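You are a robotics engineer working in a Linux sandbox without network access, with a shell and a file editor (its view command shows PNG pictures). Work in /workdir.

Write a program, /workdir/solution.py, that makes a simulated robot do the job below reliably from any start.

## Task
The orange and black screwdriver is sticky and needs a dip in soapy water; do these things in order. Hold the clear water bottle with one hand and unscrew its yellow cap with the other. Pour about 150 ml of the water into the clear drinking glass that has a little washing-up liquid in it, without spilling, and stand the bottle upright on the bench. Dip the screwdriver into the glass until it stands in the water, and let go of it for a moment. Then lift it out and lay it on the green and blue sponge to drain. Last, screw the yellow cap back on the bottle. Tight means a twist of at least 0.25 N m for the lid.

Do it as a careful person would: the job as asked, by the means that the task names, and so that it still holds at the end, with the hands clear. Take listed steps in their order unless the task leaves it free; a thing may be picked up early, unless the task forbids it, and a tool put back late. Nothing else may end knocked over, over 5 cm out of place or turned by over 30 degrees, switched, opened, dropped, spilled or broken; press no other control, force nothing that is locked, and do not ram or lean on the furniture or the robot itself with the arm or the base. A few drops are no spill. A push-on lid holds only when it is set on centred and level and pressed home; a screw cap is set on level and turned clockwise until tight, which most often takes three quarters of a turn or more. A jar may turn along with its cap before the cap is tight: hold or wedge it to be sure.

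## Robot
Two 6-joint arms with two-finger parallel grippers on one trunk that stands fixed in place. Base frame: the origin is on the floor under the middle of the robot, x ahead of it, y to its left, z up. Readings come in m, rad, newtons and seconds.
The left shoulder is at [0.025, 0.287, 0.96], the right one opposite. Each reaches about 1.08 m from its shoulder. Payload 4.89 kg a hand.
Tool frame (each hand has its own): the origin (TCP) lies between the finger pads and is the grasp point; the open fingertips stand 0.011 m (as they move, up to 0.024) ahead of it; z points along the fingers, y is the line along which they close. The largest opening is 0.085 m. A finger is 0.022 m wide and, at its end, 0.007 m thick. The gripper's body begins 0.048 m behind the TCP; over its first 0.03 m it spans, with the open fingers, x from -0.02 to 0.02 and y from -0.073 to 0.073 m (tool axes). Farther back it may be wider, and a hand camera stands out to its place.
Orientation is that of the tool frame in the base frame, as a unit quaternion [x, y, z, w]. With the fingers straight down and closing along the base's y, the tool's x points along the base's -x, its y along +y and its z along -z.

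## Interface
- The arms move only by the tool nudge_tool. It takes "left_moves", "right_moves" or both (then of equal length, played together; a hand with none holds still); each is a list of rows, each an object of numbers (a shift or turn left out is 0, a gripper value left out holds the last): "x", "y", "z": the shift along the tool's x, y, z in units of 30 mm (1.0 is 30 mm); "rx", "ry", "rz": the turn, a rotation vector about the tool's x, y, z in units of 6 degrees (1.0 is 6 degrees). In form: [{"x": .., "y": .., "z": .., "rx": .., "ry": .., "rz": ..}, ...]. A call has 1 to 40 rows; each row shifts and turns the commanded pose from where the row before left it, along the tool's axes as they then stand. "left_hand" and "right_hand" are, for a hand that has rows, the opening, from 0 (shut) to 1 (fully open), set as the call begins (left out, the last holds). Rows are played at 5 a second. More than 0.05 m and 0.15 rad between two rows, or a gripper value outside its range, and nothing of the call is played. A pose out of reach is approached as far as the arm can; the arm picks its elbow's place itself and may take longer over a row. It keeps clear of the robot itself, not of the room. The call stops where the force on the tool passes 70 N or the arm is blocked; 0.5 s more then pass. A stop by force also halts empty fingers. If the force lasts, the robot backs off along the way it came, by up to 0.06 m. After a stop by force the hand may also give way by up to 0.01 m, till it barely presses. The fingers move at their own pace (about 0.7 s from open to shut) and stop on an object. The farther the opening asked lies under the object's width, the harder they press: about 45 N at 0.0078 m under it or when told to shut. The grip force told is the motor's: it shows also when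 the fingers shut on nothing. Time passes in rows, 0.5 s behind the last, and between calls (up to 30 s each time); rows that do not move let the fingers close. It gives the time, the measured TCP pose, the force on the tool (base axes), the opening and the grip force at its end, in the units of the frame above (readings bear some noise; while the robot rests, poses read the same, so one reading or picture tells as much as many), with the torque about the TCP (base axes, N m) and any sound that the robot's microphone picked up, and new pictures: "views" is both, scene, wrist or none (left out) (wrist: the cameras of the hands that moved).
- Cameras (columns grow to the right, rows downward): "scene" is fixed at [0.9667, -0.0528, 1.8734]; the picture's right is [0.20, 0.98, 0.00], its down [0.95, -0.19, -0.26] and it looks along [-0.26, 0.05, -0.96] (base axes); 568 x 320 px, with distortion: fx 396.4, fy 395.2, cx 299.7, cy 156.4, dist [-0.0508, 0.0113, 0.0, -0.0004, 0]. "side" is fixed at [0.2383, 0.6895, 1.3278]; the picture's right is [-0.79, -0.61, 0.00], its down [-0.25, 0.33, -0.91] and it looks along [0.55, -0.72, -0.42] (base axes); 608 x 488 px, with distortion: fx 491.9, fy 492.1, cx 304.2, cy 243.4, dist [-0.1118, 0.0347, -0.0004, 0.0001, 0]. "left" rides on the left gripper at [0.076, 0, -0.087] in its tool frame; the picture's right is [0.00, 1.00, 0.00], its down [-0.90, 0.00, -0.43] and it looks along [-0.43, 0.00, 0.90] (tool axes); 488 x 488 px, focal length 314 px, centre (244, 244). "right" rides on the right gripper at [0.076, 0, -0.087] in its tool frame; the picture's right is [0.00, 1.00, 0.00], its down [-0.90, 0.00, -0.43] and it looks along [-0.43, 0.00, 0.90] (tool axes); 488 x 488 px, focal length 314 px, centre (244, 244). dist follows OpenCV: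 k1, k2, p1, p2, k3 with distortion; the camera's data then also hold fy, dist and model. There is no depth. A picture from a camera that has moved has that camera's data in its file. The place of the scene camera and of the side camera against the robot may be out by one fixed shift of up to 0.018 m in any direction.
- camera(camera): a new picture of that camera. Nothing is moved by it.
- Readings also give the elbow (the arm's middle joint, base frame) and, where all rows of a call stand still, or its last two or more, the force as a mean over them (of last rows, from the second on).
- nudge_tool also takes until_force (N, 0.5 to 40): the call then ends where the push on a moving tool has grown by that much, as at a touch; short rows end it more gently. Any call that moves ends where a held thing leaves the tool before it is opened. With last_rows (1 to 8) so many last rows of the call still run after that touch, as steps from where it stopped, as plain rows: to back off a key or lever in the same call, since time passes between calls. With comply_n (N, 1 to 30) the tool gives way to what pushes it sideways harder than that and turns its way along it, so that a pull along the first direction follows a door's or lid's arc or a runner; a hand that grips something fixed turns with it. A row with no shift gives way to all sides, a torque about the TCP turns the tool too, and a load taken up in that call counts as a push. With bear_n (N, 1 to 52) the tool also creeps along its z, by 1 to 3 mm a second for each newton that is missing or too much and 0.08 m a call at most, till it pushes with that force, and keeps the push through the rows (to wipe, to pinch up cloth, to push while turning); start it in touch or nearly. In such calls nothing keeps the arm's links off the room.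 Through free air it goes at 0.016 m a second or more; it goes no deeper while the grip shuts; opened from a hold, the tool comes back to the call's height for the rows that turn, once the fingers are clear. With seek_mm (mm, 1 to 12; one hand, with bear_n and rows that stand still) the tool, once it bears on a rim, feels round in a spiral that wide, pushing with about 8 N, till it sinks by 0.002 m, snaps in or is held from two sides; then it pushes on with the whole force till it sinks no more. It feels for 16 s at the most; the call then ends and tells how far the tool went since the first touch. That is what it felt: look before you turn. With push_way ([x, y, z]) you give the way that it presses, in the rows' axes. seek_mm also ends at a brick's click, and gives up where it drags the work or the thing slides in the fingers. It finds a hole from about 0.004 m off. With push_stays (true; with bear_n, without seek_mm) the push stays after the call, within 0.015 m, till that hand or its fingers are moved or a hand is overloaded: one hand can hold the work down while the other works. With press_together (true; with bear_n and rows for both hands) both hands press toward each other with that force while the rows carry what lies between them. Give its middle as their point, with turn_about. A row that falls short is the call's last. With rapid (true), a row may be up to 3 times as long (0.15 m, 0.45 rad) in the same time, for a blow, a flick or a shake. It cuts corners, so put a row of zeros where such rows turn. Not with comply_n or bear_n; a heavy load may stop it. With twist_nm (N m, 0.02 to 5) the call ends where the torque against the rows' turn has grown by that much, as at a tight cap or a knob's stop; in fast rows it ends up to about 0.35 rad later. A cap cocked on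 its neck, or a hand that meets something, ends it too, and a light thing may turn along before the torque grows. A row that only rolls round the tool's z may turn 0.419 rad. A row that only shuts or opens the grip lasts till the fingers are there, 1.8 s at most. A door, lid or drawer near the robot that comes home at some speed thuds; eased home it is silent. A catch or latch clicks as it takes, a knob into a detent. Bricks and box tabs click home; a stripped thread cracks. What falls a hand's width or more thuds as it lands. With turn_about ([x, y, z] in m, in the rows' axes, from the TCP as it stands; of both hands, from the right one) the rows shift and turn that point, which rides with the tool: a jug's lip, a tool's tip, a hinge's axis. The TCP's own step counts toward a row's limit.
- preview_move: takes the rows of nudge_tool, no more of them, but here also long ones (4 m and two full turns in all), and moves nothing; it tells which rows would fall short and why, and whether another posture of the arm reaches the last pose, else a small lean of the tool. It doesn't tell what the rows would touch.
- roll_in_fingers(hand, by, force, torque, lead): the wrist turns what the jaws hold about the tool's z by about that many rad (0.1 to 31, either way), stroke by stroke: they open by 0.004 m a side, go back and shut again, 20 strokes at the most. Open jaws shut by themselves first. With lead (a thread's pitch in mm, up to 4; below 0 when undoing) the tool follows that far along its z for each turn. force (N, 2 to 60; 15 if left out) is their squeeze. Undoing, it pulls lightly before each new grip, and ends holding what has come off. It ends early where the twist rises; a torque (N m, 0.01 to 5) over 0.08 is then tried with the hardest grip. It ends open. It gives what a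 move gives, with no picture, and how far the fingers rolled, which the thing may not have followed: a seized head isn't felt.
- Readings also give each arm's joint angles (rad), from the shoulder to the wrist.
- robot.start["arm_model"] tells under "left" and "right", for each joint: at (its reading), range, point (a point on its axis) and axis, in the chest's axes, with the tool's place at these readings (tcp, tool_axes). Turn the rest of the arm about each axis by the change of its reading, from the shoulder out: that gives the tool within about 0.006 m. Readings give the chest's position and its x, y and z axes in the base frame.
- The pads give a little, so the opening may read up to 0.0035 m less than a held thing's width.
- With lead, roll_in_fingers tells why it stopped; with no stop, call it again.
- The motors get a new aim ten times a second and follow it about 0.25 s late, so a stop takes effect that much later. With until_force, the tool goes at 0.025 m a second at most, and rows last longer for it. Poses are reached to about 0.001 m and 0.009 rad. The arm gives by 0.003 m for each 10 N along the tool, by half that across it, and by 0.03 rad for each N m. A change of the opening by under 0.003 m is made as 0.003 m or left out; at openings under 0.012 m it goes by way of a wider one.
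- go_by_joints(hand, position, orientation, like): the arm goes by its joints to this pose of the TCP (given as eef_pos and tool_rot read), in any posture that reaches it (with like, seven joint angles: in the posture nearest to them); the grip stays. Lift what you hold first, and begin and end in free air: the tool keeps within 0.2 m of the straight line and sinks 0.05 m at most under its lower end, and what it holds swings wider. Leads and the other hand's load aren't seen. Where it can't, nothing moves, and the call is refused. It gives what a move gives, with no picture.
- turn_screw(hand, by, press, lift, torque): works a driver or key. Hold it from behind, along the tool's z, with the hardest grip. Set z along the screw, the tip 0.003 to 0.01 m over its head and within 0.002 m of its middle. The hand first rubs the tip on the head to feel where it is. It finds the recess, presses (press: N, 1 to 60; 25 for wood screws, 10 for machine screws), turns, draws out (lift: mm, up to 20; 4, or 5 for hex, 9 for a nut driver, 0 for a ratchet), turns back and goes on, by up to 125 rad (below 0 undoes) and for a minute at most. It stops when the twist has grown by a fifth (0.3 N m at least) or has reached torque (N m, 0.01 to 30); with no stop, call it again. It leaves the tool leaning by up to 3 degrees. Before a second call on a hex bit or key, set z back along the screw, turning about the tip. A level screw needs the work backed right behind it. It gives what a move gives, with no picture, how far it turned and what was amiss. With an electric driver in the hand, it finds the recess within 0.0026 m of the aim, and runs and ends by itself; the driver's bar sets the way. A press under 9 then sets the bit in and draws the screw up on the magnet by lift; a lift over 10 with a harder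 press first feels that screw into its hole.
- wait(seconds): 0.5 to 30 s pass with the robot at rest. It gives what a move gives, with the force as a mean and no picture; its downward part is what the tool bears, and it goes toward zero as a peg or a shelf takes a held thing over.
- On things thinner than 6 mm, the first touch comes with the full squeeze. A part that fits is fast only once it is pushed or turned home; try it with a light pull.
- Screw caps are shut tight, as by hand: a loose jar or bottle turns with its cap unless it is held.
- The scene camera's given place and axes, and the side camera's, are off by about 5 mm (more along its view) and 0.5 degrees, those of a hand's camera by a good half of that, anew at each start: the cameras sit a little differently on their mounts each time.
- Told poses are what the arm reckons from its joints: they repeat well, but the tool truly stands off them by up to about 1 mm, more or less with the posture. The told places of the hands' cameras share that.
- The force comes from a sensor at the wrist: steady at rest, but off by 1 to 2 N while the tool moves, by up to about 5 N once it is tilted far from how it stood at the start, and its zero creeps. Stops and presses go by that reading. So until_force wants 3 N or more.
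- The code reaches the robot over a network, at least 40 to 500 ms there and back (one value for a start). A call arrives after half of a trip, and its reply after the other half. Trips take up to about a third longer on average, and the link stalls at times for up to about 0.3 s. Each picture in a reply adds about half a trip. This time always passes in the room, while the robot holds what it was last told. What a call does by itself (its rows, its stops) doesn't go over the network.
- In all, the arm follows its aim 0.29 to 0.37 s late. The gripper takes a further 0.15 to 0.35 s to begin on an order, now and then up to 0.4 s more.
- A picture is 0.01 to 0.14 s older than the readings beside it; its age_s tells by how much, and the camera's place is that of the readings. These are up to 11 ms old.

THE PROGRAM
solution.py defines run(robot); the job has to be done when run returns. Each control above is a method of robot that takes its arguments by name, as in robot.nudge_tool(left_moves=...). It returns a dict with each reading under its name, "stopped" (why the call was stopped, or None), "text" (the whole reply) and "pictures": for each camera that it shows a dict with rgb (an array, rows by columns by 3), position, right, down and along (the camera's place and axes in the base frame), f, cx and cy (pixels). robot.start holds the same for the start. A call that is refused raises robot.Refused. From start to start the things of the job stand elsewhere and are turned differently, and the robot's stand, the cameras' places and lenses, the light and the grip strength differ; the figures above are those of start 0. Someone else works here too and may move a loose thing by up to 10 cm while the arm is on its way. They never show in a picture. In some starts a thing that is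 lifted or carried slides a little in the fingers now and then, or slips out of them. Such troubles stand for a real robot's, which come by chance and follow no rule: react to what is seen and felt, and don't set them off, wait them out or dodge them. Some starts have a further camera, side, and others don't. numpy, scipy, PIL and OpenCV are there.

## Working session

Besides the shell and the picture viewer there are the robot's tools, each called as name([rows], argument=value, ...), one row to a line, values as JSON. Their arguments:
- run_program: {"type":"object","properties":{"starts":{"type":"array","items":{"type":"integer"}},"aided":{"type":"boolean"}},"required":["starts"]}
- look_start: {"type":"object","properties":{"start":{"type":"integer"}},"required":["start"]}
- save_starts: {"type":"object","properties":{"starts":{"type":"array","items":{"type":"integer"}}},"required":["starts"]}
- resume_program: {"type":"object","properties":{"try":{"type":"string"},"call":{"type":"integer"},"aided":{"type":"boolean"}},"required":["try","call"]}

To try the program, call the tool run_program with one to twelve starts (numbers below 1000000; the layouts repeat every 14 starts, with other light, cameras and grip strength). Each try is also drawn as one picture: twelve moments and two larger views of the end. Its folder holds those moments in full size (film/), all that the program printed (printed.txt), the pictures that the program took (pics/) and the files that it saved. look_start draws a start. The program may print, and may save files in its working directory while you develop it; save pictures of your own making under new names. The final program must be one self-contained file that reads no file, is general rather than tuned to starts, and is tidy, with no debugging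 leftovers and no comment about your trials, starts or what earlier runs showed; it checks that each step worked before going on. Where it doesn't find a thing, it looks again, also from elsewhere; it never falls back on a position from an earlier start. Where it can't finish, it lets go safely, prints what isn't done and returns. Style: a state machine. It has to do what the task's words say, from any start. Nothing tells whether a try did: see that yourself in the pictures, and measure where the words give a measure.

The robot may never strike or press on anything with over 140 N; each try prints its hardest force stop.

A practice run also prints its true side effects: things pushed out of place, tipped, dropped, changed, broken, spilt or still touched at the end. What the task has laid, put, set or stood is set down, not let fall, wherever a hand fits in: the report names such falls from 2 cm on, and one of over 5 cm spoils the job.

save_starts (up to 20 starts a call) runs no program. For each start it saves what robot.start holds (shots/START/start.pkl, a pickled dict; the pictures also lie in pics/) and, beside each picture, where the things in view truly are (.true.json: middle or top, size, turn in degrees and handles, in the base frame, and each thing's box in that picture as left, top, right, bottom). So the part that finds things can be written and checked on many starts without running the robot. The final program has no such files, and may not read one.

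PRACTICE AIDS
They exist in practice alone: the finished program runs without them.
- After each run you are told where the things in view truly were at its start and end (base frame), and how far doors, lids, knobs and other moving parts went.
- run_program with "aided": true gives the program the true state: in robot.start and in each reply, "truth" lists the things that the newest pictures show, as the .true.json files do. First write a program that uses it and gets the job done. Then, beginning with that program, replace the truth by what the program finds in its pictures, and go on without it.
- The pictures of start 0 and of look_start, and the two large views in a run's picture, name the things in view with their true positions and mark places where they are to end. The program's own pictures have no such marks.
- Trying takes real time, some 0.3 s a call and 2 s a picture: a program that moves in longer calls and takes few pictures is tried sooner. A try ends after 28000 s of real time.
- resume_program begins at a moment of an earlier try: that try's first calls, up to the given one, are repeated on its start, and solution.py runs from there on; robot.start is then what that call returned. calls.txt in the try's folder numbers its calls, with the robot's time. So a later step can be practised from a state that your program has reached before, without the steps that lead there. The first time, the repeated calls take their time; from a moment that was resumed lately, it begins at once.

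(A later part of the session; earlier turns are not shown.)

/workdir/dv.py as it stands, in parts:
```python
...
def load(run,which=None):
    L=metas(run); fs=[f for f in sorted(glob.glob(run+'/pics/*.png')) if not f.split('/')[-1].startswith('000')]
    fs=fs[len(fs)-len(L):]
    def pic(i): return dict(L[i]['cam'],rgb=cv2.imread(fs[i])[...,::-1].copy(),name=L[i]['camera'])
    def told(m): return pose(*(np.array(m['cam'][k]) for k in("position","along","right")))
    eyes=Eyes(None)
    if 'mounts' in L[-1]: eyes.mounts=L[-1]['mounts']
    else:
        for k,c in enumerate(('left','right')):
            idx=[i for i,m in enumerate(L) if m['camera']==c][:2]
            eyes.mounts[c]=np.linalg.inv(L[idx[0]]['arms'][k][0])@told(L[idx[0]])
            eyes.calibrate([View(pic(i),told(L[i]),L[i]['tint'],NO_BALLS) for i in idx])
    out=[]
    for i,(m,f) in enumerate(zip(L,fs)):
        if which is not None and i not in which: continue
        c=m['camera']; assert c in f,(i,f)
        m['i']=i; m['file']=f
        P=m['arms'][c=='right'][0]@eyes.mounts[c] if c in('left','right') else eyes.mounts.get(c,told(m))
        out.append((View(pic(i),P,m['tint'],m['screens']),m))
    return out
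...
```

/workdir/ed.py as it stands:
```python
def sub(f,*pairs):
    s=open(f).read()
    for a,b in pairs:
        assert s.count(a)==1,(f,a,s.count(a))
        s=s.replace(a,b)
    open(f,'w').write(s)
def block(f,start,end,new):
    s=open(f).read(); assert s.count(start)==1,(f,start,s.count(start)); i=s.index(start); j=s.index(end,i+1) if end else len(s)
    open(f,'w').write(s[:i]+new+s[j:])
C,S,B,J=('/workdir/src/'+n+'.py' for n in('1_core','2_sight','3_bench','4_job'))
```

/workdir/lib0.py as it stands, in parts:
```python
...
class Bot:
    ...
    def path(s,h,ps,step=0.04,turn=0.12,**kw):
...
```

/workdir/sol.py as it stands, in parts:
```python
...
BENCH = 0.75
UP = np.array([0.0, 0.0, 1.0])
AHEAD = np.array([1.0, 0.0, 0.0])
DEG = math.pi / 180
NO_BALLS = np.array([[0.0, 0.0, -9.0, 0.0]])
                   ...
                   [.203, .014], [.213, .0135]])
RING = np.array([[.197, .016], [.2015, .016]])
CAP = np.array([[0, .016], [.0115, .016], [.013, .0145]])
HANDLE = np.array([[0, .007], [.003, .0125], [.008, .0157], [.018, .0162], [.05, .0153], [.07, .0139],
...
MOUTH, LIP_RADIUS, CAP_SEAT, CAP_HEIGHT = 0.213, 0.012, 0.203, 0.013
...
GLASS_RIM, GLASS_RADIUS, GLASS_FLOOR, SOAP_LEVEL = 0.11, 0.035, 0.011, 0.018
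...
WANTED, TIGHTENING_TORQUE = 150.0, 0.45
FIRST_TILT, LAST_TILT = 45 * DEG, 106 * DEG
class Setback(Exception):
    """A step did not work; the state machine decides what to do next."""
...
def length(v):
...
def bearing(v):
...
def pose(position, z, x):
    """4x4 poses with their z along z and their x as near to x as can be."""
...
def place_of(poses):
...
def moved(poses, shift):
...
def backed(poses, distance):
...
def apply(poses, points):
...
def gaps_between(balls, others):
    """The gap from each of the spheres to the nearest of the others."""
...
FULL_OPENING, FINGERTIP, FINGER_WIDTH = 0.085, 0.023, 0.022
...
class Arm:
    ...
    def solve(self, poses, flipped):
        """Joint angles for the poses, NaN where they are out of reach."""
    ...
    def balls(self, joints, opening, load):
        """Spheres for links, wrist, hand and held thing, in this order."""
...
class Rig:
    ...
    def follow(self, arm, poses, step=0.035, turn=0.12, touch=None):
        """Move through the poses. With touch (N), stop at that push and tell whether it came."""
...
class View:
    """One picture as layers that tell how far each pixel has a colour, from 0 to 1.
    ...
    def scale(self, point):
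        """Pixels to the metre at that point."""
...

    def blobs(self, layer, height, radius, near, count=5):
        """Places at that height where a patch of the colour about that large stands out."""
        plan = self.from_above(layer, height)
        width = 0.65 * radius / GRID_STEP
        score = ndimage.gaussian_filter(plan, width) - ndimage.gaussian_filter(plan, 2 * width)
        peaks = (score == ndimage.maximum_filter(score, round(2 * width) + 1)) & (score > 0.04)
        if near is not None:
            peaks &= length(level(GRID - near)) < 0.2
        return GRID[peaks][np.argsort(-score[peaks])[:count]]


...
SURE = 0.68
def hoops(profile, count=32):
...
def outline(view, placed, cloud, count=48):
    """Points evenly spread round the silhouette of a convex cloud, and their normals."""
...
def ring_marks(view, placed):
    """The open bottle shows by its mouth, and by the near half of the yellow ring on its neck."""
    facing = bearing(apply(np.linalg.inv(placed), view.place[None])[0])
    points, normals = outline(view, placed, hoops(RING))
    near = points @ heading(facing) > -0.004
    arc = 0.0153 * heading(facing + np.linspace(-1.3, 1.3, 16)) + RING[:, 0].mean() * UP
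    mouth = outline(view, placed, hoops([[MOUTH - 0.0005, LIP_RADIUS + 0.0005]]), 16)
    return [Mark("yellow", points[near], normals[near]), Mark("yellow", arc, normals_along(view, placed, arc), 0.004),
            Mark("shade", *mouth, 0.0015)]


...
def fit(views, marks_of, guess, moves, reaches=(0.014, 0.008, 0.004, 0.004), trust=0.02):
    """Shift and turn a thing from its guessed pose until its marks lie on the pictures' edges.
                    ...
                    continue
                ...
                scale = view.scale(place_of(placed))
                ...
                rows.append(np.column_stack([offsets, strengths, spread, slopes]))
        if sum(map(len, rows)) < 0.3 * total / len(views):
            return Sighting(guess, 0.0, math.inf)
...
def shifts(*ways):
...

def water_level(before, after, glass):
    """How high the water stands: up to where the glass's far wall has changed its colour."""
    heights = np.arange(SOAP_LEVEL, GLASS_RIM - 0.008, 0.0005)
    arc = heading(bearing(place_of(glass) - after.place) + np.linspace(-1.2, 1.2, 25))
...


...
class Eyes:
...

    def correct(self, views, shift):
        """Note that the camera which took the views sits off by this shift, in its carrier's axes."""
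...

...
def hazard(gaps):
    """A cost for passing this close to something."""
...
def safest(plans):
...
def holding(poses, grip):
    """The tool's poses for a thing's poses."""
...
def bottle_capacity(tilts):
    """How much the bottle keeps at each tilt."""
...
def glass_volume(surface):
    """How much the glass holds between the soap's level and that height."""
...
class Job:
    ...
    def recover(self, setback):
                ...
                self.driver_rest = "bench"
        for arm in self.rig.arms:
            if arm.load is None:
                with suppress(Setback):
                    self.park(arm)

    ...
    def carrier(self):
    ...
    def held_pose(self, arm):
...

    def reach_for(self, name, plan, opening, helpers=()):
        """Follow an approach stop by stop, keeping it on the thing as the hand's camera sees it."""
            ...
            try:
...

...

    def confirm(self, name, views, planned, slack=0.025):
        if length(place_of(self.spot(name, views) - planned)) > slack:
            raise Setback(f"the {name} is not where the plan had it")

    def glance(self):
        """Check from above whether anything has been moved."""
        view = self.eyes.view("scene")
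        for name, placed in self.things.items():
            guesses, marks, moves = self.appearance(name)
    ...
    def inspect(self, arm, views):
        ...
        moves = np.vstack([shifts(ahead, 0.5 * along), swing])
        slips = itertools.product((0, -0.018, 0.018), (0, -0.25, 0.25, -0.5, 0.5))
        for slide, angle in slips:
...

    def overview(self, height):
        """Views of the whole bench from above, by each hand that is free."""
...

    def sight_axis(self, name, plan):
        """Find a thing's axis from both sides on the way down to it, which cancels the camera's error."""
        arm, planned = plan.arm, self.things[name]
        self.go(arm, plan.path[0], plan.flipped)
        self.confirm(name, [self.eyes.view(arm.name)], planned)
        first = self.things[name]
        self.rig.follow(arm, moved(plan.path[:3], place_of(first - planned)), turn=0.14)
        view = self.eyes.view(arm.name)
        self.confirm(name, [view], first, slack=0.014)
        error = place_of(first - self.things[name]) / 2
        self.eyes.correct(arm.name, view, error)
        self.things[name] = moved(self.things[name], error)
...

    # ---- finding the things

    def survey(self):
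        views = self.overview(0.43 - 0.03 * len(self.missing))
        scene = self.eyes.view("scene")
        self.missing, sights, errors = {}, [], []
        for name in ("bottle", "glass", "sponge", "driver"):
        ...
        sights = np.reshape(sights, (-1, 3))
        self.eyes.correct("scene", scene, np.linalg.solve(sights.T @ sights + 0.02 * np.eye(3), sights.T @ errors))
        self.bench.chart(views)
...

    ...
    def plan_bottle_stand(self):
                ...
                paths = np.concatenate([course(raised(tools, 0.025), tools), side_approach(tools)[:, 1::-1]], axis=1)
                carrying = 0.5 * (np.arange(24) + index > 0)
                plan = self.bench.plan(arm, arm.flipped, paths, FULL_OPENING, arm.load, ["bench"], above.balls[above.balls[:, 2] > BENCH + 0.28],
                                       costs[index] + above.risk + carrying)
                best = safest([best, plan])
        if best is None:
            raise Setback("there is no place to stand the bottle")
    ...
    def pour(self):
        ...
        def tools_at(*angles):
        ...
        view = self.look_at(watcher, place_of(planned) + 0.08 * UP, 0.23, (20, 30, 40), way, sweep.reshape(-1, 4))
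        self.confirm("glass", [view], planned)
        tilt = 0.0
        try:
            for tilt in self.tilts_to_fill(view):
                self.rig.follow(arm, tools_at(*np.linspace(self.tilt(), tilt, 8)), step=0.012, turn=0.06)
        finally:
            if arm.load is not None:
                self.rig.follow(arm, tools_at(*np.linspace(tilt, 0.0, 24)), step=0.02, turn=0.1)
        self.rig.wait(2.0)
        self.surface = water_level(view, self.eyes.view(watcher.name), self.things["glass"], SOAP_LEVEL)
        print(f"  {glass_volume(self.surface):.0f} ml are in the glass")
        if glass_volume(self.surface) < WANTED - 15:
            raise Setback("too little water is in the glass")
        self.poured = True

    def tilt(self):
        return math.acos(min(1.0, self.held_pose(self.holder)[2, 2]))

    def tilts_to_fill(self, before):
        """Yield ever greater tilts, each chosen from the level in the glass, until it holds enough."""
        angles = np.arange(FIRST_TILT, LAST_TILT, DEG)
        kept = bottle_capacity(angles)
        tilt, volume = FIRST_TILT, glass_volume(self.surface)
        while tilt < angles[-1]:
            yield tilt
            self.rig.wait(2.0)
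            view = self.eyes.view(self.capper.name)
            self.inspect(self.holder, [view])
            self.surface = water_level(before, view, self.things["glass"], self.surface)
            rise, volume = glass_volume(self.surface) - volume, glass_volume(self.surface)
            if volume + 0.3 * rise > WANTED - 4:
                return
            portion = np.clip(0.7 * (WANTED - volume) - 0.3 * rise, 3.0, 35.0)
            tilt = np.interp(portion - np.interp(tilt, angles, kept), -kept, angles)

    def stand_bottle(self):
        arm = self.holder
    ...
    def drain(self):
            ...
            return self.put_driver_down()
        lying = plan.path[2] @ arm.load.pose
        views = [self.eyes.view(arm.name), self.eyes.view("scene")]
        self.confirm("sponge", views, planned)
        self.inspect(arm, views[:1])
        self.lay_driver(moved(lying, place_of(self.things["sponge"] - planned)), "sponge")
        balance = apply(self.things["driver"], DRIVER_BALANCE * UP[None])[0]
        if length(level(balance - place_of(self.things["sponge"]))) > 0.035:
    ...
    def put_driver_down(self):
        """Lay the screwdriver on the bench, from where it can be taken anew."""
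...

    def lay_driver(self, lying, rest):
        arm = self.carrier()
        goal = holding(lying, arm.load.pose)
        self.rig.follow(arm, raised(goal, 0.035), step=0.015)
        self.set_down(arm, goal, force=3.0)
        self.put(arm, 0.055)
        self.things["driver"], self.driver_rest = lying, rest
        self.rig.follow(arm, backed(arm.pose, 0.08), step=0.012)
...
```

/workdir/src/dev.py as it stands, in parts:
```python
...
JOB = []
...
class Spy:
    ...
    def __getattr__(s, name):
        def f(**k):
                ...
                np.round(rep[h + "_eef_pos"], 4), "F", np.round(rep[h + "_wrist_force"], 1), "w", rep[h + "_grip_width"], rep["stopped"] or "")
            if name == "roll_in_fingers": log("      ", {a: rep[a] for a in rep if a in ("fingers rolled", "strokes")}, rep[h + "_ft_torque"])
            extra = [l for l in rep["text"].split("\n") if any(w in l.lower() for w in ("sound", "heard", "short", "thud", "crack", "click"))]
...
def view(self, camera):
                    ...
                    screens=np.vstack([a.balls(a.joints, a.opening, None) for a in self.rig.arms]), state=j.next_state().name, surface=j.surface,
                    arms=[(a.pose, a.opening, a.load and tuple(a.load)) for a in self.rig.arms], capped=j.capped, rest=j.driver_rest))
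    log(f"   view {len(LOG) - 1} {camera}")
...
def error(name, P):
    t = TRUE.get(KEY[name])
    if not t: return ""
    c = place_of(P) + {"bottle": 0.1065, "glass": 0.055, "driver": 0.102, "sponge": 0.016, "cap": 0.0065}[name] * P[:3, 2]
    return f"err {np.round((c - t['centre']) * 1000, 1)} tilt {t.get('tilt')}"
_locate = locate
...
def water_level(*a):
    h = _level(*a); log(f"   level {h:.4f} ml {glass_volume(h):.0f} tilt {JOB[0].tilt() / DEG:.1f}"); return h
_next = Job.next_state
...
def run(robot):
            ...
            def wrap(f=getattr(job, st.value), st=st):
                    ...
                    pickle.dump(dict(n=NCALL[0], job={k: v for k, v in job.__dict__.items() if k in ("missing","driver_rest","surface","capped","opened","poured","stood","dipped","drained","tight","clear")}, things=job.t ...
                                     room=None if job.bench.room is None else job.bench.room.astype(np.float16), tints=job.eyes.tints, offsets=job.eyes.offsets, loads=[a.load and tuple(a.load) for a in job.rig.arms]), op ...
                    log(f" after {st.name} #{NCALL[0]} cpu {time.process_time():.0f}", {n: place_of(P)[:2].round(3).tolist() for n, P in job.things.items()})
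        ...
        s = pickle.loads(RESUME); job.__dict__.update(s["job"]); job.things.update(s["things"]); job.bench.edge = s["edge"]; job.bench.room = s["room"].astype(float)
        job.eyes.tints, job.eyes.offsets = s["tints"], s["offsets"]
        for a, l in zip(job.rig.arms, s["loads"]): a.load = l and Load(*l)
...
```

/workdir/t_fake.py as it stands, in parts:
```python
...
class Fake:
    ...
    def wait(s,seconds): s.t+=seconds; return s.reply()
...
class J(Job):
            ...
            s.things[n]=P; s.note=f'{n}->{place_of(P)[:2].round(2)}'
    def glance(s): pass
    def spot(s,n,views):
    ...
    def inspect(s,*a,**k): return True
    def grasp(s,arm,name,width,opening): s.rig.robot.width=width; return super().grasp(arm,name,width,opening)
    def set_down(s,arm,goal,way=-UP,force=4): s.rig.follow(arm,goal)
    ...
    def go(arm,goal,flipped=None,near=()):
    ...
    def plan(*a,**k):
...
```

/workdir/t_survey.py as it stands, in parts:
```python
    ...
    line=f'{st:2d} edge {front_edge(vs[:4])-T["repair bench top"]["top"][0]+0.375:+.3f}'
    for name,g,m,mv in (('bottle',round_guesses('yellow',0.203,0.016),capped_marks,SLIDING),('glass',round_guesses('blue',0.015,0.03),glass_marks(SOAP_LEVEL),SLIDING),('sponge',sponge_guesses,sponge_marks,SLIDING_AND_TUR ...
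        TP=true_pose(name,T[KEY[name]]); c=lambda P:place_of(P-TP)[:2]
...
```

View /workdir/v/a.png

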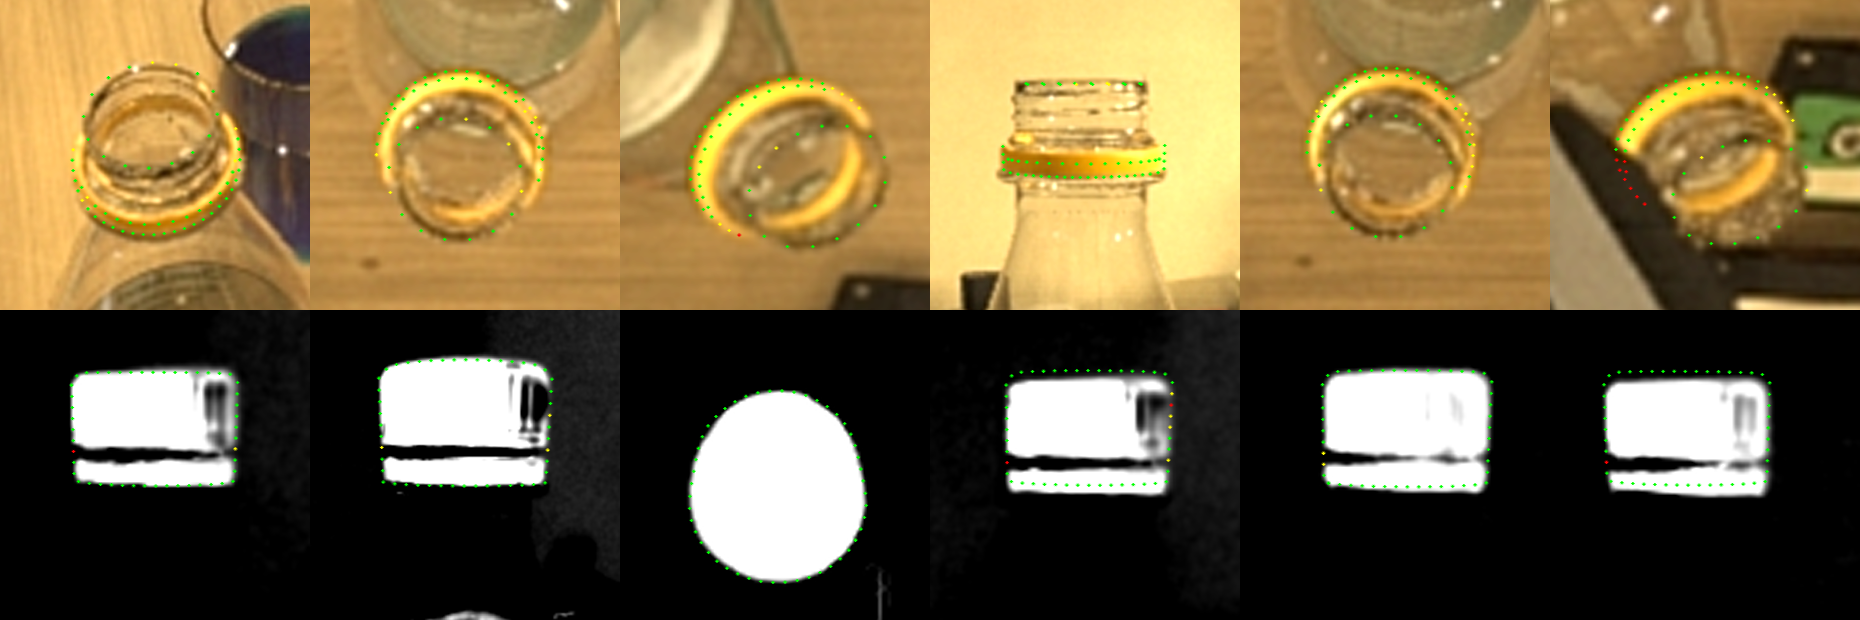

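```bash
cd /workdir && python3 - <<'EOF'
from ed import *
sub(C,('RING = np.array([[.197, .016], [.2015, .016]])','RING = np.array([[.197, .0156], [.2015, .0156]])'),
('CAP = np.array([[0, .016], [.0115, .016], [.013, .0145]])','CAP = np.array([[0, .0158], [.0115, .0157], [.013, .0143]])'))
sub(S,('''    facing = bearing(apply(np.linalg.inv(placed), view.place[None])[0])
    points, normals = outline(view, placed, hoops(RING))
''','''    if view.scale(place_of(placed) + MOUTH * placed[:3, 2]) < 650:
        return []
    facing = bearing(apply(np.linalg.inv(placed), view.place[None])[0])
    points, normals = outline(view, placed, hoops(RING))
'''),
('arc = 0.0153 * heading','arc = 0.015 * heading'),
('''"""The open bottle shows by its mouth, and by the near half of the yellow ring on its neck."""''','''"""The open bottle shows, from close by, by its mouth and the near half of the yellow ring under it."""'''),
('if sum(map(len, rows)) < 0.3 * total / len(views):','if sum(map(len, rows)) <= 0.3 * total / len(views):'),
('near, count=5):','near, count=8):'),
('''def water_level(before, after, glass):
    """How high the water stands: up to where the glass's far wall has changed its colour."""
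    heights = np.arange(SOAP_LEVEL,''','''def water_level(before, after, glass, level_before):
    """How high the water stands: up to where the glass's far wall has changed its colour."""
    heights = np.arange(level_before,'''))
block(J,'    def reach_for(','    def grasp(','''    def reach_for(self, name, plan, opening):
        """Follow an approach stop by stop, keeping it on the thing as the hand's camera sees it."""
        arm, planned = plan.arm, self.things[name]
        self.rig.fingers(arm, opening)
        self.go(arm, plan.path[0], plan.flipped)
        try:
            for stop in plan.path[1:]:
                correction = self.confirm(name, [self.eyes.view(arm.name)], planned)
                if self.rig.follow(arm, correction @ stop, step=0.012, touch=10):
                    raise Setback(f"the {arm.name} hand met something on its way to the {name}")
        except Setback:
            self.rig.follow(arm, plan.path[0], step=0.02)
            raise

''')
block(J,'    def confirm(','    def glance(','''    def confirm(self, name, views, planned, slack=0.025):
        """See that the thing is about where a plan had it; gives the motion that takes it from there."""
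        seen = self.spot(name, views)
        if length(apply(seen - planned, np.outer([0.0, 0.1], UP))).max() > slack:
            raise Setback(f"the {name} is not where the plan had it")
        return pose(place_of(seen), seen[:3, 2], planned[:3, 0]) @ np.linalg.inv(planned)

''')
block(J,'        slips = itertools.product(','    def overview(','''        sighting = fit(views, marks, placed, moves)
        if sighting.quality < SURE:
            for slide, angle in itertools.product((0, -0.018, 0.018), (0, -0.25, 0.25, -0.5, 0.5)):
                slip = pose(np.zeros(3), np.array([math.sin(angle), 0.0, math.cos(angle)]), AHEAD)
                other = fit(views, marks, backed(arm.pose @ slip @ arm.load.pose, slide), moves)
                sighting = max(sighting, other, key=lambda each: each.quality)
        if sighting.quality > SURE - 0.1:
            arm.load = arm.load._replace(pose=np.linalg.inv(arm.pose) @ sighting.pose)
        return sighting.quality > SURE - 0.1

''')
block(J,'    def sight_axis(','    # ---- finding','''    def sight_axis(self, name, plan):
        """Find a thing's axis from both sides on the way down to it, which cancels the camera's error."""
        arm, planned = plan.arm, self.things[name]
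        self.go(arm, plan.path[0], plan.flipped)
        self.rig.follow(arm, self.confirm(name, [self.eyes.view(arm.name)], planned) @ plan.path[:3], turn=0.14)
        first = self.things[name]
        self.confirm(name, [self.eyes.view(arm.name)], first, slack=0.008)
        self.things[name] = moved(first, place_of(self.things[name] - first) / 2)
        return moved(plan.path[-1], place_of(self.things[name] - planned))

''')
sub(J,('''        scene = self.eyes.view("scene")
        self.missing, sights''','''        for arm in self.rig.arms:
            self.eyes.calibrate(arm.name, views)
        scene = self.eyes.view("scene")
        self.missing, sights'''),
('self.eyes.correct("scene", scene, np.linalg','self.eyes.correct("scene", [], np.linalg'))
block(S,'    def correct(self','\0' if 0 else None,'''    def correct(self, camera, views, shift):
        """Note, also in the views that it took, that the camera sits off by this shift on its carrier."""
        for view in views:
            view.place = view.place + shift @ self.mounts[camera][:3, :3] @ view.axes
        self.mounts[camera] = moved(self.mounts[camera], shift)

    def calibrate(self, camera, views):
        """Find a hand camera's place from its open fingers, which alone stay dark in all its views."""
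        views = [view for view in views if view.camera["name"] == camera]
        if views:
            picture = dict(views[0].camera, rgb=np.max([view.camera["rgb"] for view in views], axis=0))
            backlit = View(picture, self.mounts[camera], self.tints[camera], NO_BALLS)
            fingers = fit([backlit], finger_marks, np.eye(4), shifts(*np.eye(3)), (0.008, 0.004, 0.002, 0.001))
            if fingers.quality > 0.5:
                return self.correct(camera, views, -place_of(fingers.pose))
        raise Setback(f"the {camera} camera does not show its fingers")


''')
block(J,'        self.confirm("glass", [view], planned)\n        tilt = 0.0','    def stand_bottle(','''        self.confirm("glass", [view], planned)

        def tip(tilt, turn):
            now = math.acos(min(1.0, self.held_pose(arm)[2, 2]))
            self.rig.follow(arm, tools_at(*np.linspace(now, tilt, 24)), step=0.015, turn=turn)

        try:
            self.fill(tip, view)
        finally:
            if arm.load is not None:
                tip(0.0, 0.1)

    def fill(self, tip, before):
        """Pour in portions; after each, tip back till the stream stops and read the level in the glass."""
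        tilts = np.arange(FIRST_TILT, LAST_TILT, DEG)
        kept, level_before = bottle_capacity(tilts), self.surface
        tilt, volume = FIRST_TILT, glass_volume(self.surface)
        while volume < WANTED - 5:
            if tilt >= tilts[-1]:
                raise Setback("the bottle gives no more water")
            tip(tilt, 0.05)
            self.rig.wait(2.0)
            tip(tilt - 8 * DEG, 0.05)
            self.rig.wait(1.5)
            view = self.eyes.view(self.capper.name)
            self.inspect(self.holder, [view])
            self.surface = max(self.surface, water_level(before, view, self.things["glass"], level_before))
            rise, volume = glass_volume(self.surface) - volume, glass_volume(self.surface)
            portion = np.clip(WANTED + 3 - volume - rise, -10.0, 38.0)  # about another rise is still to come
            tilt = np.interp(portion - np.interp(tilt, tilts, kept), -kept, tilts)
        self.poured = True

''')
sub(J,('''        self.confirm("glass", [view], planned)
        if not self.inspect(arm, [view, self.eyes.view(arm.name)]):
            return self.put_driver_down()
        standing = moved(standing, place_of(self.things["glass"] - planned))
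''','''        standing = self.confirm("glass", [view], planned) @ standing
        if not self.inspect(arm, [view, self.eyes.view(arm.name)]):
            return self.put_driver_down()
'''),
('''        lying = plan.path[2] @ arm.load.pose
        views = [self.eyes.view(arm.name), self.eyes.view("scene")]
        self.confirm("sponge", views, planned)
        self.inspect(arm, views[:1])
        self.lay_driver(moved(lying, place_of(self.things["sponge"] - planned)), "sponge")
''','''        views = [self.eyes.view(arm.name), self.eyes.view("scene")]
        resting = self.confirm("sponge", views, planned) @ plan.path[2] @ arm.load.pose
        self.inspect(arm, views[:1])
        self.lay_driver(resting, "sponge")
'''),
('''    def lay_driver(self, lying, rest):
        arm = self.carrier()
        goal = holding(lying, arm.load.pose)
''','''    def lay_driver(self, resting, rest):
        arm = self.carrier()
        goal = holding(pose(place_of(resting), resting[:3, 2], self.held_pose(arm)[:3, 0]), arm.load.pose)
'''),
('self.things["driver"], self.driver_rest = lying, rest','self.things["driver"], self.driver_rest = resting, rest'))
sub('src/dev.py',('rest=j.driver_rest))','rest=j.driver_rest, mounts=dict(self.mounts)))'),
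('offsets=job.eyes.offsets','mounts=job.eyes.mounts'),('job.eyes.tints, job.eyes.offsets = s["tints"], s["offsets"]','job.eyes.tints, job.eyes.mounts = s["tints"], s["mounts"]'),
('tilt {JOB[0].tilt() / DEG:.1f}','tilt {math.acos(min(1, JOB[0].held_pose(JOB[0].holder)[2, 2])) / DEG:.1f}'),
('''    if not t: return ""
''','''    if not t: return ""
    if name == "bottle" and t["tilt"] > 3: pass
'''),
('''{a: rep[a] for a in rep if a in ("fingers rolled", "strokes")}, rep[h + "_ft_torque"])''','''{a: rep[a] for a in rep if a in ("fingers rolled", "strokes")}, rep[h + "_ft_torque"], rep["left_ft_torque"], rep["left_wrist_force"])'''))
sub('dv.py',("eyes.calibrate([View(pic(i),told(L[i]),L[i]['tint'],NO_BALLS) for i in idx])","eyes.tints[c]=L[idx[0]]['tint']; eyes.calibrate(c,[View(pic(i),told(L[i]),L[i]['tint'],NO_BALLS) for i in idx])"))
EOF
python3 build.py; sed -i "s/round_guesses('blue'/round_guesses('soap'/; s/lying_driver_guesses(HANDLE_RADIUS)/lying_driver_guesses(HANDLE_RADIUS-.001)/" t_survey.py; python3 t_survey.py; cat t_fake.py
```

```text
 0 edge -0.003 | bot [ 2 -1] w100/66 s100/60 | gla [1 0] w93/58 s86/58 | spo [5 0] w100/50 s100/48 | dri [-1  2] w94/67 s73/58 2.0s
 1 edge -0.001 | bot [ 1 -1] w100/93 s100/49 | gla [ 1 -1] w93/53 s81/57 | spo [1 1] w100/53 s100/54 | dri [ 1 -3] w98/73 s86/71 1.9s
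 2 edge -0.001 | bot [ 1 -1] w100/73 s100/50 | gla [1 0] w95/53 s95/53 | spo [ 0 -1] w100/56 s100/56 | dri [2 1] w86/68 s80/66 2.0s
 3 edge -0.001 | bot [ 2 -1] w100/71 s100/65 | gla [4 0] w91/49 s81/58 | spo [1 0] w100/55 s100/52 | dri [ 1 -1] w90/64 s87/70 1.8s
 4 edge -0.001 | bot [1 0] w100/76 s100/48 | gla [2 0] w92/55 s84/63 | spo [2 2] w100/42 s100/50 | dri [1 2] w96/70 s94/75 2.0s
 5 edge -0.003 | bot [0 0] w100/77 s100/48 | gla [-2  1] w90/59 s88/62 | spo [-1  3] w100/54 s100/45 | dri [ 0 -4] w82/55 s67/58 1.8s
 6 edge -0.001 | bot [0 0] w100/70 s100/69 | gla [0 0] w97/47 s84/55 | spo [1 1] w100/55 s100/44 | dri [ 3 -1] w83/58 s79/57 1.8s
 7 edge -0.005 | bot [-1  0] w100/66 s100/59 | gla [0 2] w99/65 s78/47 | spo [-3  1] w100/56 s100/47 | dri [-3 -2] w85/61 s78/63 1.7s
 8 edge -0.001 | bot [ 2 -1] w100/77 s100/63 | gla [ 2 -2] w89/50 s75/55 | spo [3 1] w100/56 s100/50 | dri [ 3 -6] w97/82 s86/75 2.0s
 9 edge -0.001 | bot [1 0] w100/73 s100/52 | gla [2 2] w95/60 s58/70 | spo [0 2] w100/54 s100/50 | dri [-1  0] w91/66 s79/62 1.9s
10 edge -0.001 | bot [0 0] w100/71 s100/57 | gla [0 0] w95/57 s79/65 | spo [-1  1] w100/56 s100/52 | dri [-1 -1] w89/67 s73/60 1.7s
11 edge -0.003 | bot [1 0] w100/66 s100/48 | gla [ 1 -1] w94/56 s62/61 | spo [0 1] w100/60 s100/38 | dri [2 0] w90/72 s87/76 1.8s
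12 edge -0.003 | bot [-2 -2] w100/69 s72/66 | gla [-2 -1] w92/58 s82/64 | spo [-4 -2] w100/55 s100/50 | dri [-1  2] w94/68 s82/66 1.7s
13 edge -0.001 | bot [1 0] w100/70 s100/47 | gla [1 0] w86/62 s90/50 | spo [3 2] w100/46 s100/72 | dri [-1 -3] w91/66 s72/48 1.8s
"""kinematic dry run: t_fake.py [-v] [-p seed] layouts..."""
import sol,io,contextlib,traceback
from dv import *
class Refused(Exception): pass
class Fake:
    Refused=Refused
    def __init__(s,st):
        s.start=pickle.load(open(f'shots/{st}/start.pkl','rb')); s.arms={h:Arm(h,s.start) for h in('left','right')}; s.t=0; s.width=0; s.mingap=(9,''); s.job=None
    def reply(s,stopped=None):
        r={'stopped':stopped}
        for h,a in s.arms.items():
            r.update({h+'_eef_pos':place_of(a.pose),h+'_tool_rot':Rotation.from_matrix(a.pose[:3,:3]).as_quat(),h+'_joint angles':np.insert(a.joints,2,0),h+'_grip_width':a.opening,h+'_wrist_force':[0,0,0],h+'_ft_torque':[0,0,0]})
        return r
    def nudge_tool(s,**k):
        for h,a in s.arms.items():
            if h+'_hand' in k: a.opening=k[h+'_hand']*0.085 or s.width
            rows=k.get(h+'_moves',[]); assert len(rows)<=40
            for r in rows:
                d=np.array([r.get(n,0) for n in 'xyz'])*0.03; w=np.array([r.get('r'+n,0) for n in 'xyz'])*6*DEG
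                assert length(d)<=0.05 and length(w)<=0.15,(d,w)
                D=np.eye(4); D[:3,:3]=Rotation.from_rotvec(w).as_matrix(); D[:3,3]=d
                q=a.solve(a.pose@D,a.flipped)
                if not np.isfinite(q).all() or np.abs(q-a.joints).max()>1 or (q<a.limits[:,0]).any() or (q>a.limits[:,1]).any(): return s.reply()
                a.pose=a.pose@D; a.joints=q; s.t+=0.2
        s.t+=0.8
        return s.reply()
    def wait(s,seconds): s.t+=seconds; return s.reply()
    def go_by_joints(s,hand,position,orientation,like):
        a=s.arms[hand]; a.joints=np.delete(like,2); a.flipped=a.joints[4]<0; a.pose=a.frames(a.joints)[0]; s.t+=6; return s.reply()
    def roll_in_fingers(s,hand,by,**k):
        s.arms[hand].opening=0.0316; return s.reply('it has come off')
class V: pass
class J(Job):
    def survey(s):
        for a in s.rig.arms: s.park(a)
        S=pickle.load(open(sorted(glob.glob(survey_run(s.st)+'/state*.pkl'))[-1],'rb')); T=truth(s.st)
        s.things.update(S['things']); s.bench.chart([v for v,m in load(survey_run(s.st))[-5:-1]])
        for n in s.things: s.things[n]=true_pose(n,T[KEY[n]])
        s.things['driver']=moved(s.things['driver'],(BENCH+HANDLE_RADIUS-s.things['driver'][2,3])*UP)
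        if s.seed:
            rng=np.random.default_rng(s.seed*100+s.st); n=list(s.things)[(s.seed+s.st)%4]; P=s.things.pop(n)
            for _ in range(200):
                Q=moved(P,heading(rng.uniform(0,7))*rng.uniform(0.05,0.1)); po=posts_of(n,Q); b=po.copy(); b[:,2]=BENCH+0.005; b=b[:6] if n=='driver' else b
                if s.bench.gaps(np.vstack([b]*1)+[0,0,0.0,0],['bench']).min()>-9 and min(gaps_to_posts(b,posts_of(m,R)).min() for m,R in s.things.items())>0.025 and b[:,0].min()>s.bench.edge+0.03 and np.abs(b[:,1]+0.02).max()<0.6:
                    cells=(b[:,:3]-GRID[0,0])/VOXEL
                    if (ndimage.map_coordinates(s.bench.room,cells.T,order=1,mode='nearest')-b[:,3]).min()>0.01: P=Q; break
            s.things[n]=P; s.note=f'{n}->{place_of(P)[:2].round(2)}'
    def glance(s): pass
    def spot(s,n,views):
        if n=='driver' and s.driver_rest=='glass':
            a=s.things[n][:3,2]; l=-unit(level(a)); ax=-math.cos(24*DEG)*UP-math.sin(24*DEG)*l
            if a[2]<-0.95: s.things[n]=axis_pose(place_of(s.things['glass'])+GLASS_FLOOR*UP-0.024*l-DRIVER_LENGTH*ax,ax)
        return s.things[n]
    def inspect(s,*a,**k): return True
    def grasp(s,arm,name,width,opening): s.rig.robot.width=width; return super().grasp(arm,name,width,opening)
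    def set_down(s,arm,goal,way=-UP,force=4): s.rig.follow(arm,goal)
def one(st,seed,verbose):
    f=Fake(st); j=J(f); j.st=st; j.seed=seed; j.note=''
    j.eyes.view=lambda c:V(); j.eyes.correct=lambda *a:None
    sol.water_level=lambda b,a,g,k:(j.surface if j.tilt()<1.4 else j.surface+0.0105)
    risks=[]; op=Bench.plan
    og=j.go
    def go(arm,goal,flipped=None,near=()):
        og(arm,goal,flipped,near)
        if verbose: print(f'   go {arm.name} {"F" if arm.flipped else "P"}',place_of(goal),'z',goal[:3,2].round(2),'x',goal[:3,0].round(2))
    j.go=go
    opl=j.plan
    def plan(*a,**k):
        try: p=opl(*a,**k)
        except Setback:
            if verbose and not getattr(j,'told',0):
                j.told=1; print('  why',{n:place_of(P)[:2] for n,P in j.things.items()})
                for fl in (False,True): why(j.bench,a[0],fl,a[1],a[2],a[0].load,k.get('near',()),k.get('others'))
            raise
        risks.append(f'{j.next_state().name[:4]}{p.risk:.1f}'); return p
    j.plan=plan
    opt=j.plan_transfer
    def pt(rest,goal):
        t=opt(rest,goal)
        if j.next_state() is State.TAKE_DRIVER: risks.append(f'[{goal[:2]} '+(f'{t.pick.arm.name[0]}{"F" if t.pick.flipped else "P"} b{math.degrees(math.asin(t.grip[2,2])):.0f}{"+" if t.grip[0,2]>0 else "-"} {t.pick.risk:.1f}+{t.place.risk:.1f}]' if t else 'None]'))
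        return t
    j.plan_transfer=pt
    out=io.StringIO(); t0=time.time()
    with contextlib.redirect_stdout(sys.stdout if verbose else out):
        try: j.run()
        except Exception: print('setback',traceback.format_exc()[-900:])
    L=out.getvalue().split('\n')
    print(st,j.note,'OK' if j.clear else 'FAIL',f't{f.t:.0f} cpu{time.time()-t0:.0f}',' '.join(risks),*[f'\n    {L[i-1]} {l}' for i,l in enumerate(L) if 'setback' in l or 'Error' in l or 'File' in l][:6])
if __name__=='__main__':
    a=sys.argv[1:]; v='-v' in a; a=[x for x in a if x!='-v']; seed=0
    if a and a[0]=='-p': seed=int(a[1]); a=a[2:]
    for st in map(int,a or range(14)): one(st,seed,v)
```

```bash
cd /workdir && sed -i 's/sol.water_level=lambda b,a,g,k:(j.surface if j.tilt()<1.4 else j.surface+0.0105)/sol.water_level=lambda b,a,g,k:(j.surface if j.held_pose(j.holder)[2,2]>0.33 else j.surface+0.0105)/' t_fake.py && python3 t_fake.py 2>&1 | cut -c1-200 && python3 build.py dev
```

```text
0  FAIL t39 cpu2 HOLD0.6 
    HOLD_BOTTLE   setback: there is no place to stand the bottle 
    UNSCREW   setback: there is no room for the right hand 
    UNSCREW   setback: there is no room for the right hand 
    UNSCREW   setback: there is no room for the right hand 
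    UNSCREW   setback: there is no room for the right hand 
    UNSCREW   setback: there is no room for the right hand
1  FAIL t38 cpu2 HOLD0.8 
    HOLD_BOTTLE   setback: there is no place to stand the bottle 
    UNSCREW   setback: there is no room for the right hand 
    UNSCREW   setback: there is no room for the right hand 
    UNSCREW   setback: there is no room for the right hand 
    UNSCREW   setback: there is no room for the right hand 
    UNSCREW   setback: there is no room for the right hand
2  FAIL t159 cpu16 HOLD0.7 HOLD0.4 PUT_0.2 POUR1.5 POUR0.1 
    HOLD_BOTTLE   setback: there is no place to stand the bottle 
    STAND_BOTTLE   setback: there is no place to stand the bottle 
    STAND_BOTTLE   setback: there is no place to stand the bottle 
    STAND_BOTTLE   setback: there is no place to stand the bottle 
    STAND_BOTTLE   setback: there is no place to stand the bottle 
    STAND_BOTTLE   setback: there is no place to stand the bottle
3  FAIL t156 cpu15 HOLD0.6 HOLD0.1 PUT_0.2 POUR2.1 POUR0.8 
    HOLD_BOTTLE   setback: there is no place to stand the bottle 
    STAND_BOTTLE   setback: there is no place to stand the bottle 
    STAND_BOTTLE   setback: there is no place to stand the bottle 
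    STAND_BOTTLE   setback: there is no place to stand the bottle 
    STAND_BOTTLE   setback: there is no place to stand the bottle 
    STAND_BOTTLE   setback: there is no place to stand the bottle
4  FAIL t158 cpu16 HOLD0.7 HOLD0.1 PUT_0.3 POUR1.8 POUR0.8 
    HOLD_BOTTLE   setback: there is no place to stand the bottle 
    STAND_BOTTLE   setback: there is no place to stand the bottle 
    STAND_BOTTLE   setback: there is no place to stand the bottle 
    STAND_BOTTLE   setback: there is no place to stand the bottle 
    STAND_BOTTLE   setback: there is no place to stand the bottle 
    STAND_BOTTLE   setback: there is no place to stand the bottle
5  FAIL t38 cpu2 HOLD0.6 
    HOLD_BOTTLE   setback: there is no place to stand the bottle 
    UNSCREW   setback: there is no room for the right hand 
    UNSCREW   setback: there is no room for the right hand 
    UNSCREW   setback: there is no room for the right hand 
    UNSCREW   setback: there is no room for the right hand 
    UNSCREW   setback: there is no room for the right hand
6  FAIL t160 cpu18 HOLD0.7 HOLD0.1 PUT_0.2 POUR1.7 POUR0.4 
    HOLD_BOTTLE   setback: there is no place to stand the bottle 
    STAND_BOTTLE   setback: there is no place to stand the bottle 
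    STAND_BOTTLE   setback: there is no place to stand the bottle 
    STAND_BOTTLE   setback: there is no place to stand the bottle 
    STAND_BOTTLE   setback: there is no place to stand the bottle 
    STAND_BOTTLE   setback: there is no place to stand the bottle
7  FAIL t37 cpu3 HOLD0.6 
    HOLD_BOTTLE   setback: there is no place to stand the bottle 
    UNSCREW   setback: there is no room for the right hand 
    UNSCREW   setback: there is no room for the right hand 
    UNSCREW   setback: there is no room for the right hand 
    UNSCREW   setback: there is no room for the right hand 
    UNSCREW   setback: there is no room for the right hand
8  FAIL t162 cpu15 HOLD0.6 HOLD0.2 PUT_0.1 POUR2.2 POUR0.4 
    HOLD_BOTTLE   setback: there is no place to stand the bottle 
    STAND_BOTTLE   setback: there is no place to stand the bottle 
    STAND_BOTTLE   setback: there is no place to stand the bottle 
    STAND_BOTTLE   setback: there is no place to stand the bottle 
    STAND_BOTTLE   setback: there is no place to stand the bottle 
    STAND_BOTTLE   setback: there is no place to stand the bottle
9  FAIL t39 cpu2 HOLD0.6 
    HOLD_BOTTLE   setback: there is no place to stand the bottle 
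    UNSCREW   setback: there is no room for the right hand 
    UNSCREW   setback: there is no room for the right hand 
    UNSCREW   setback: there is no room for the right hand 
    UNSCREW   setback: there is no room for the right hand 
    UNSCREW   setback: there is no room for the right hand
10  FAIL t38 cpu2 HOLD0.7 
    HOLD_BOTTLE   setback: there is no place to stand the bottle 
    UNSCREW   setback: there is no room for the right hand 
    UNSCREW   setback: there is no room for the right hand 
    UNSCREW   setback: there is no room for the right hand 
    UNSCREW   setback: there is no room for the right hand 
    UNSCREW   setback: there is no room for the right hand
11  FAIL t159 cpu12 HOLD0.6 HOLD0.2 PUT_0.3 POUR1.9 POUR0.7 
    HOLD_BOTTLE   setback: there is no place to stand the bottle 
    STAND_BOTTLE   setback: there is no place to stand the bottle 
    STAND_BOTTLE   setback: there is no place to stand the bottle 
    STAND_BOTTLE   setback: there is no place to stand the bottle 
    STAND_BOTTLE   setback: there is no place to stand the bottle 
    STAND_BOTTLE   setback: there is no place to stand the bottle
12  FAIL t38 cpu2 HOLD0.6 
    HOLD_BOTTLE   setback: there is no place to stand the bottle 
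    UNSCREW   setback: there is no room for the right hand 
    UNSCREW   setback: there is no room for the right hand 
    UNSCREW   setback: there is no room for the right hand 
    UNSCREW   setback: there is no room for the right hand 
    UNSCREW   setback: there is no room for the right hand
13  FAIL t159 cpu15 HOLD0.6 HOLD0.1 PUT_0.1 POUR1.6 POUR0.2 
    HOLD_BOTTLE   setback: there is no place to stand the bottle 
    STAND_BOTTLE   setback: there is no place to stand the bottle 
    STAND_BOTTLE   setback: there is no place to stand the bottle 
    STAND_BOTTLE   setback: there is no place to stand the bottle 
    STAND_BOTTLE   setback: there is no place to stand the bottle 
    STAND_BOTTLE   setback: there is no place to stand the bottle
```

```bash
cd /workdir && python3 - <<'EOF'
from ed import *
sub(J,('''                carrying = 0.5 * (np.arange(24) + index > 0)
                plan = self.bench.plan(arm, arm.flipped, paths, FULL_OPENING, arm.load, ["bench"], above.balls[above.balls[:, 2] > BENCH + 0.28],
                                       costs[index] + above.risk + carrying)
                best = safest([best, plan])
''','''                steadying = arm.balls(arm.solve(tools, arm.flipped), arm.opening, None)
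                crowding = hazard(gaps_between(steadying, above.balls).min(axis=1) - 0.015)
                carrying = 0.5 * (np.arange(24) + index > 0)
                best = safest([best, self.bench.plan(arm, arm.flipped, paths, FULL_OPENING, arm.load, ["bench"], NO_BALLS,
                                                     costs[index] + above.risk + crowding + carrying)])
'''))
EOF
python3 build.py; python3 t_fake.py 2>&1 | cut -c1-200 | head -40 && python3 build.py dev
```

```text
0  OK t316 cpu7 HOLD0.6 HOLD0.1 PUT_0.3 POUR2.2 POUR0.2 [gl rP b0- 0.2+0.2] DIP0.1 [sp lP b25+ 0.8+0.5] TAKE0.0 HOLD0.6 HOLD0.1
1  OK t324 cpu8 HOLD0.8 HOLD0.1 PUT_0.3 POUR1.6 POUR0.4 [gl rP b0+ 0.3+0.1] DIP0.3 [sp rP b25- 0.4+0.4] TAKE0.2 HOLD0.3 HOLD0.1
2  OK t309 cpu9 HOLD0.7 HOLD0.4 PUT_0.2 POUR1.5 POUR0.1 [gl rP b0- 0.2+0.2] DIP0.4 [sp rP b25- 0.4+0.3] TAKE0.1 HOLD0.6 HOLD0.3
3  OK t314 cpu7 HOLD0.6 HOLD0.1 PUT_0.2 POUR2.1 POUR0.8 [gl rP b0+ 0.3+0.1] DIP0.5 [sp lP b0+ 0.3+0.2] TAKE0.1 HOLD0.7 HOLD0.1
4  OK t302 cpu7 HOLD0.7 HOLD0.1 PUT_0.3 POUR1.8 POUR0.8 [gl rP b0+ 0.3+0.1] DIP0.4 [sp lP b0+ 0.7+0.3] TAKE0.0 HOLD0.6 HOLD0.5
5  OK t315 cpu7 HOLD0.6 HOLD0.1 PUT_0.3 POUR2.2 POUR0.2 [gl rP b0+ 0.3+0.1] DIP0.3 [sp lP b25+ 1.1+0.3] TAKE0.1 HOLD0.6 HOLD0.1
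6  OK t319 cpu8 HOLD0.7 HOLD0.1 PUT_0.2 POUR1.7 POUR0.4 [gl rP b0+ 0.2+0.1] DIP0.5 [sp lP b0+ 0.6+0.4] TAKE0.3 HOLD0.7 HOLD0.1
7  OK t324 cpu8 HOLD0.6 HOLD0.1 PUT_0.2 POUR1.8 POUR0.8 [gl rP b0+ 0.3+0.1] DIP0.5 [sp lP b0+ 0.3+0.2] TAKE0.1 HOLD0.7 HOLD0.1
8  OK t325 cpu7 HOLD0.6 HOLD0.2 PUT_0.1 POUR2.2 POUR0.4 [gl rP b-25- 1.4+1.8] DIP0.3 [sp lP b0+ 1.0+0.8] TAKE0.0 HOLD0.7 HOLD0.0
9  OK t315 cpu8 HOLD0.6 HOLD0.1 PUT_0.2 POUR1.8 POUR0.6 [gl rP b0- 0.2+0.3] DIP0.1 [sp lP b25+ 0.8+0.4] TAKE0.0 HOLD0.6 HOLD0.1
10  OK t323 cpu8 HOLD0.7 HOLD0.1 PUT_0.3 POUR1.5 POUR0.2 [gl rP b0+ 0.3+0.1] DIP0.5 [sp lP b0+ 0.3+0.3] TAKE0.0 HOLD0.8 HOLD0.1
11  OK t294 cpu6 HOLD0.6 HOLD0.2 PUT_0.3 POUR1.9 POUR0.7 [gl rP b0+ 0.3+0.1] DIP0.3 [sp lF b25+ 0.5+0.2] TAKE0.1 HOLD0.3 HOLD0.1
12  OK t330 cpu7 HOLD0.6 HOLD0.1 PUT_0.1 POUR1.7 POUR0.7 [gl rP b0+ 0.5+0.1] DIP0.3 [sp lP b0+ 0.6+0.4] TAKE0.1 HOLD0.6 HOLD0.1
13  OK t301 cpu7 HOLD0.6 HOLD0.1 PUT_0.1 POUR1.6 POUR0.2 [gl rP b0- 0.3+0.1] DIP0.3 [sp rP b25- 0.4+0.4] TAKE1.8 HOLD0.3 HOLD0.1
```

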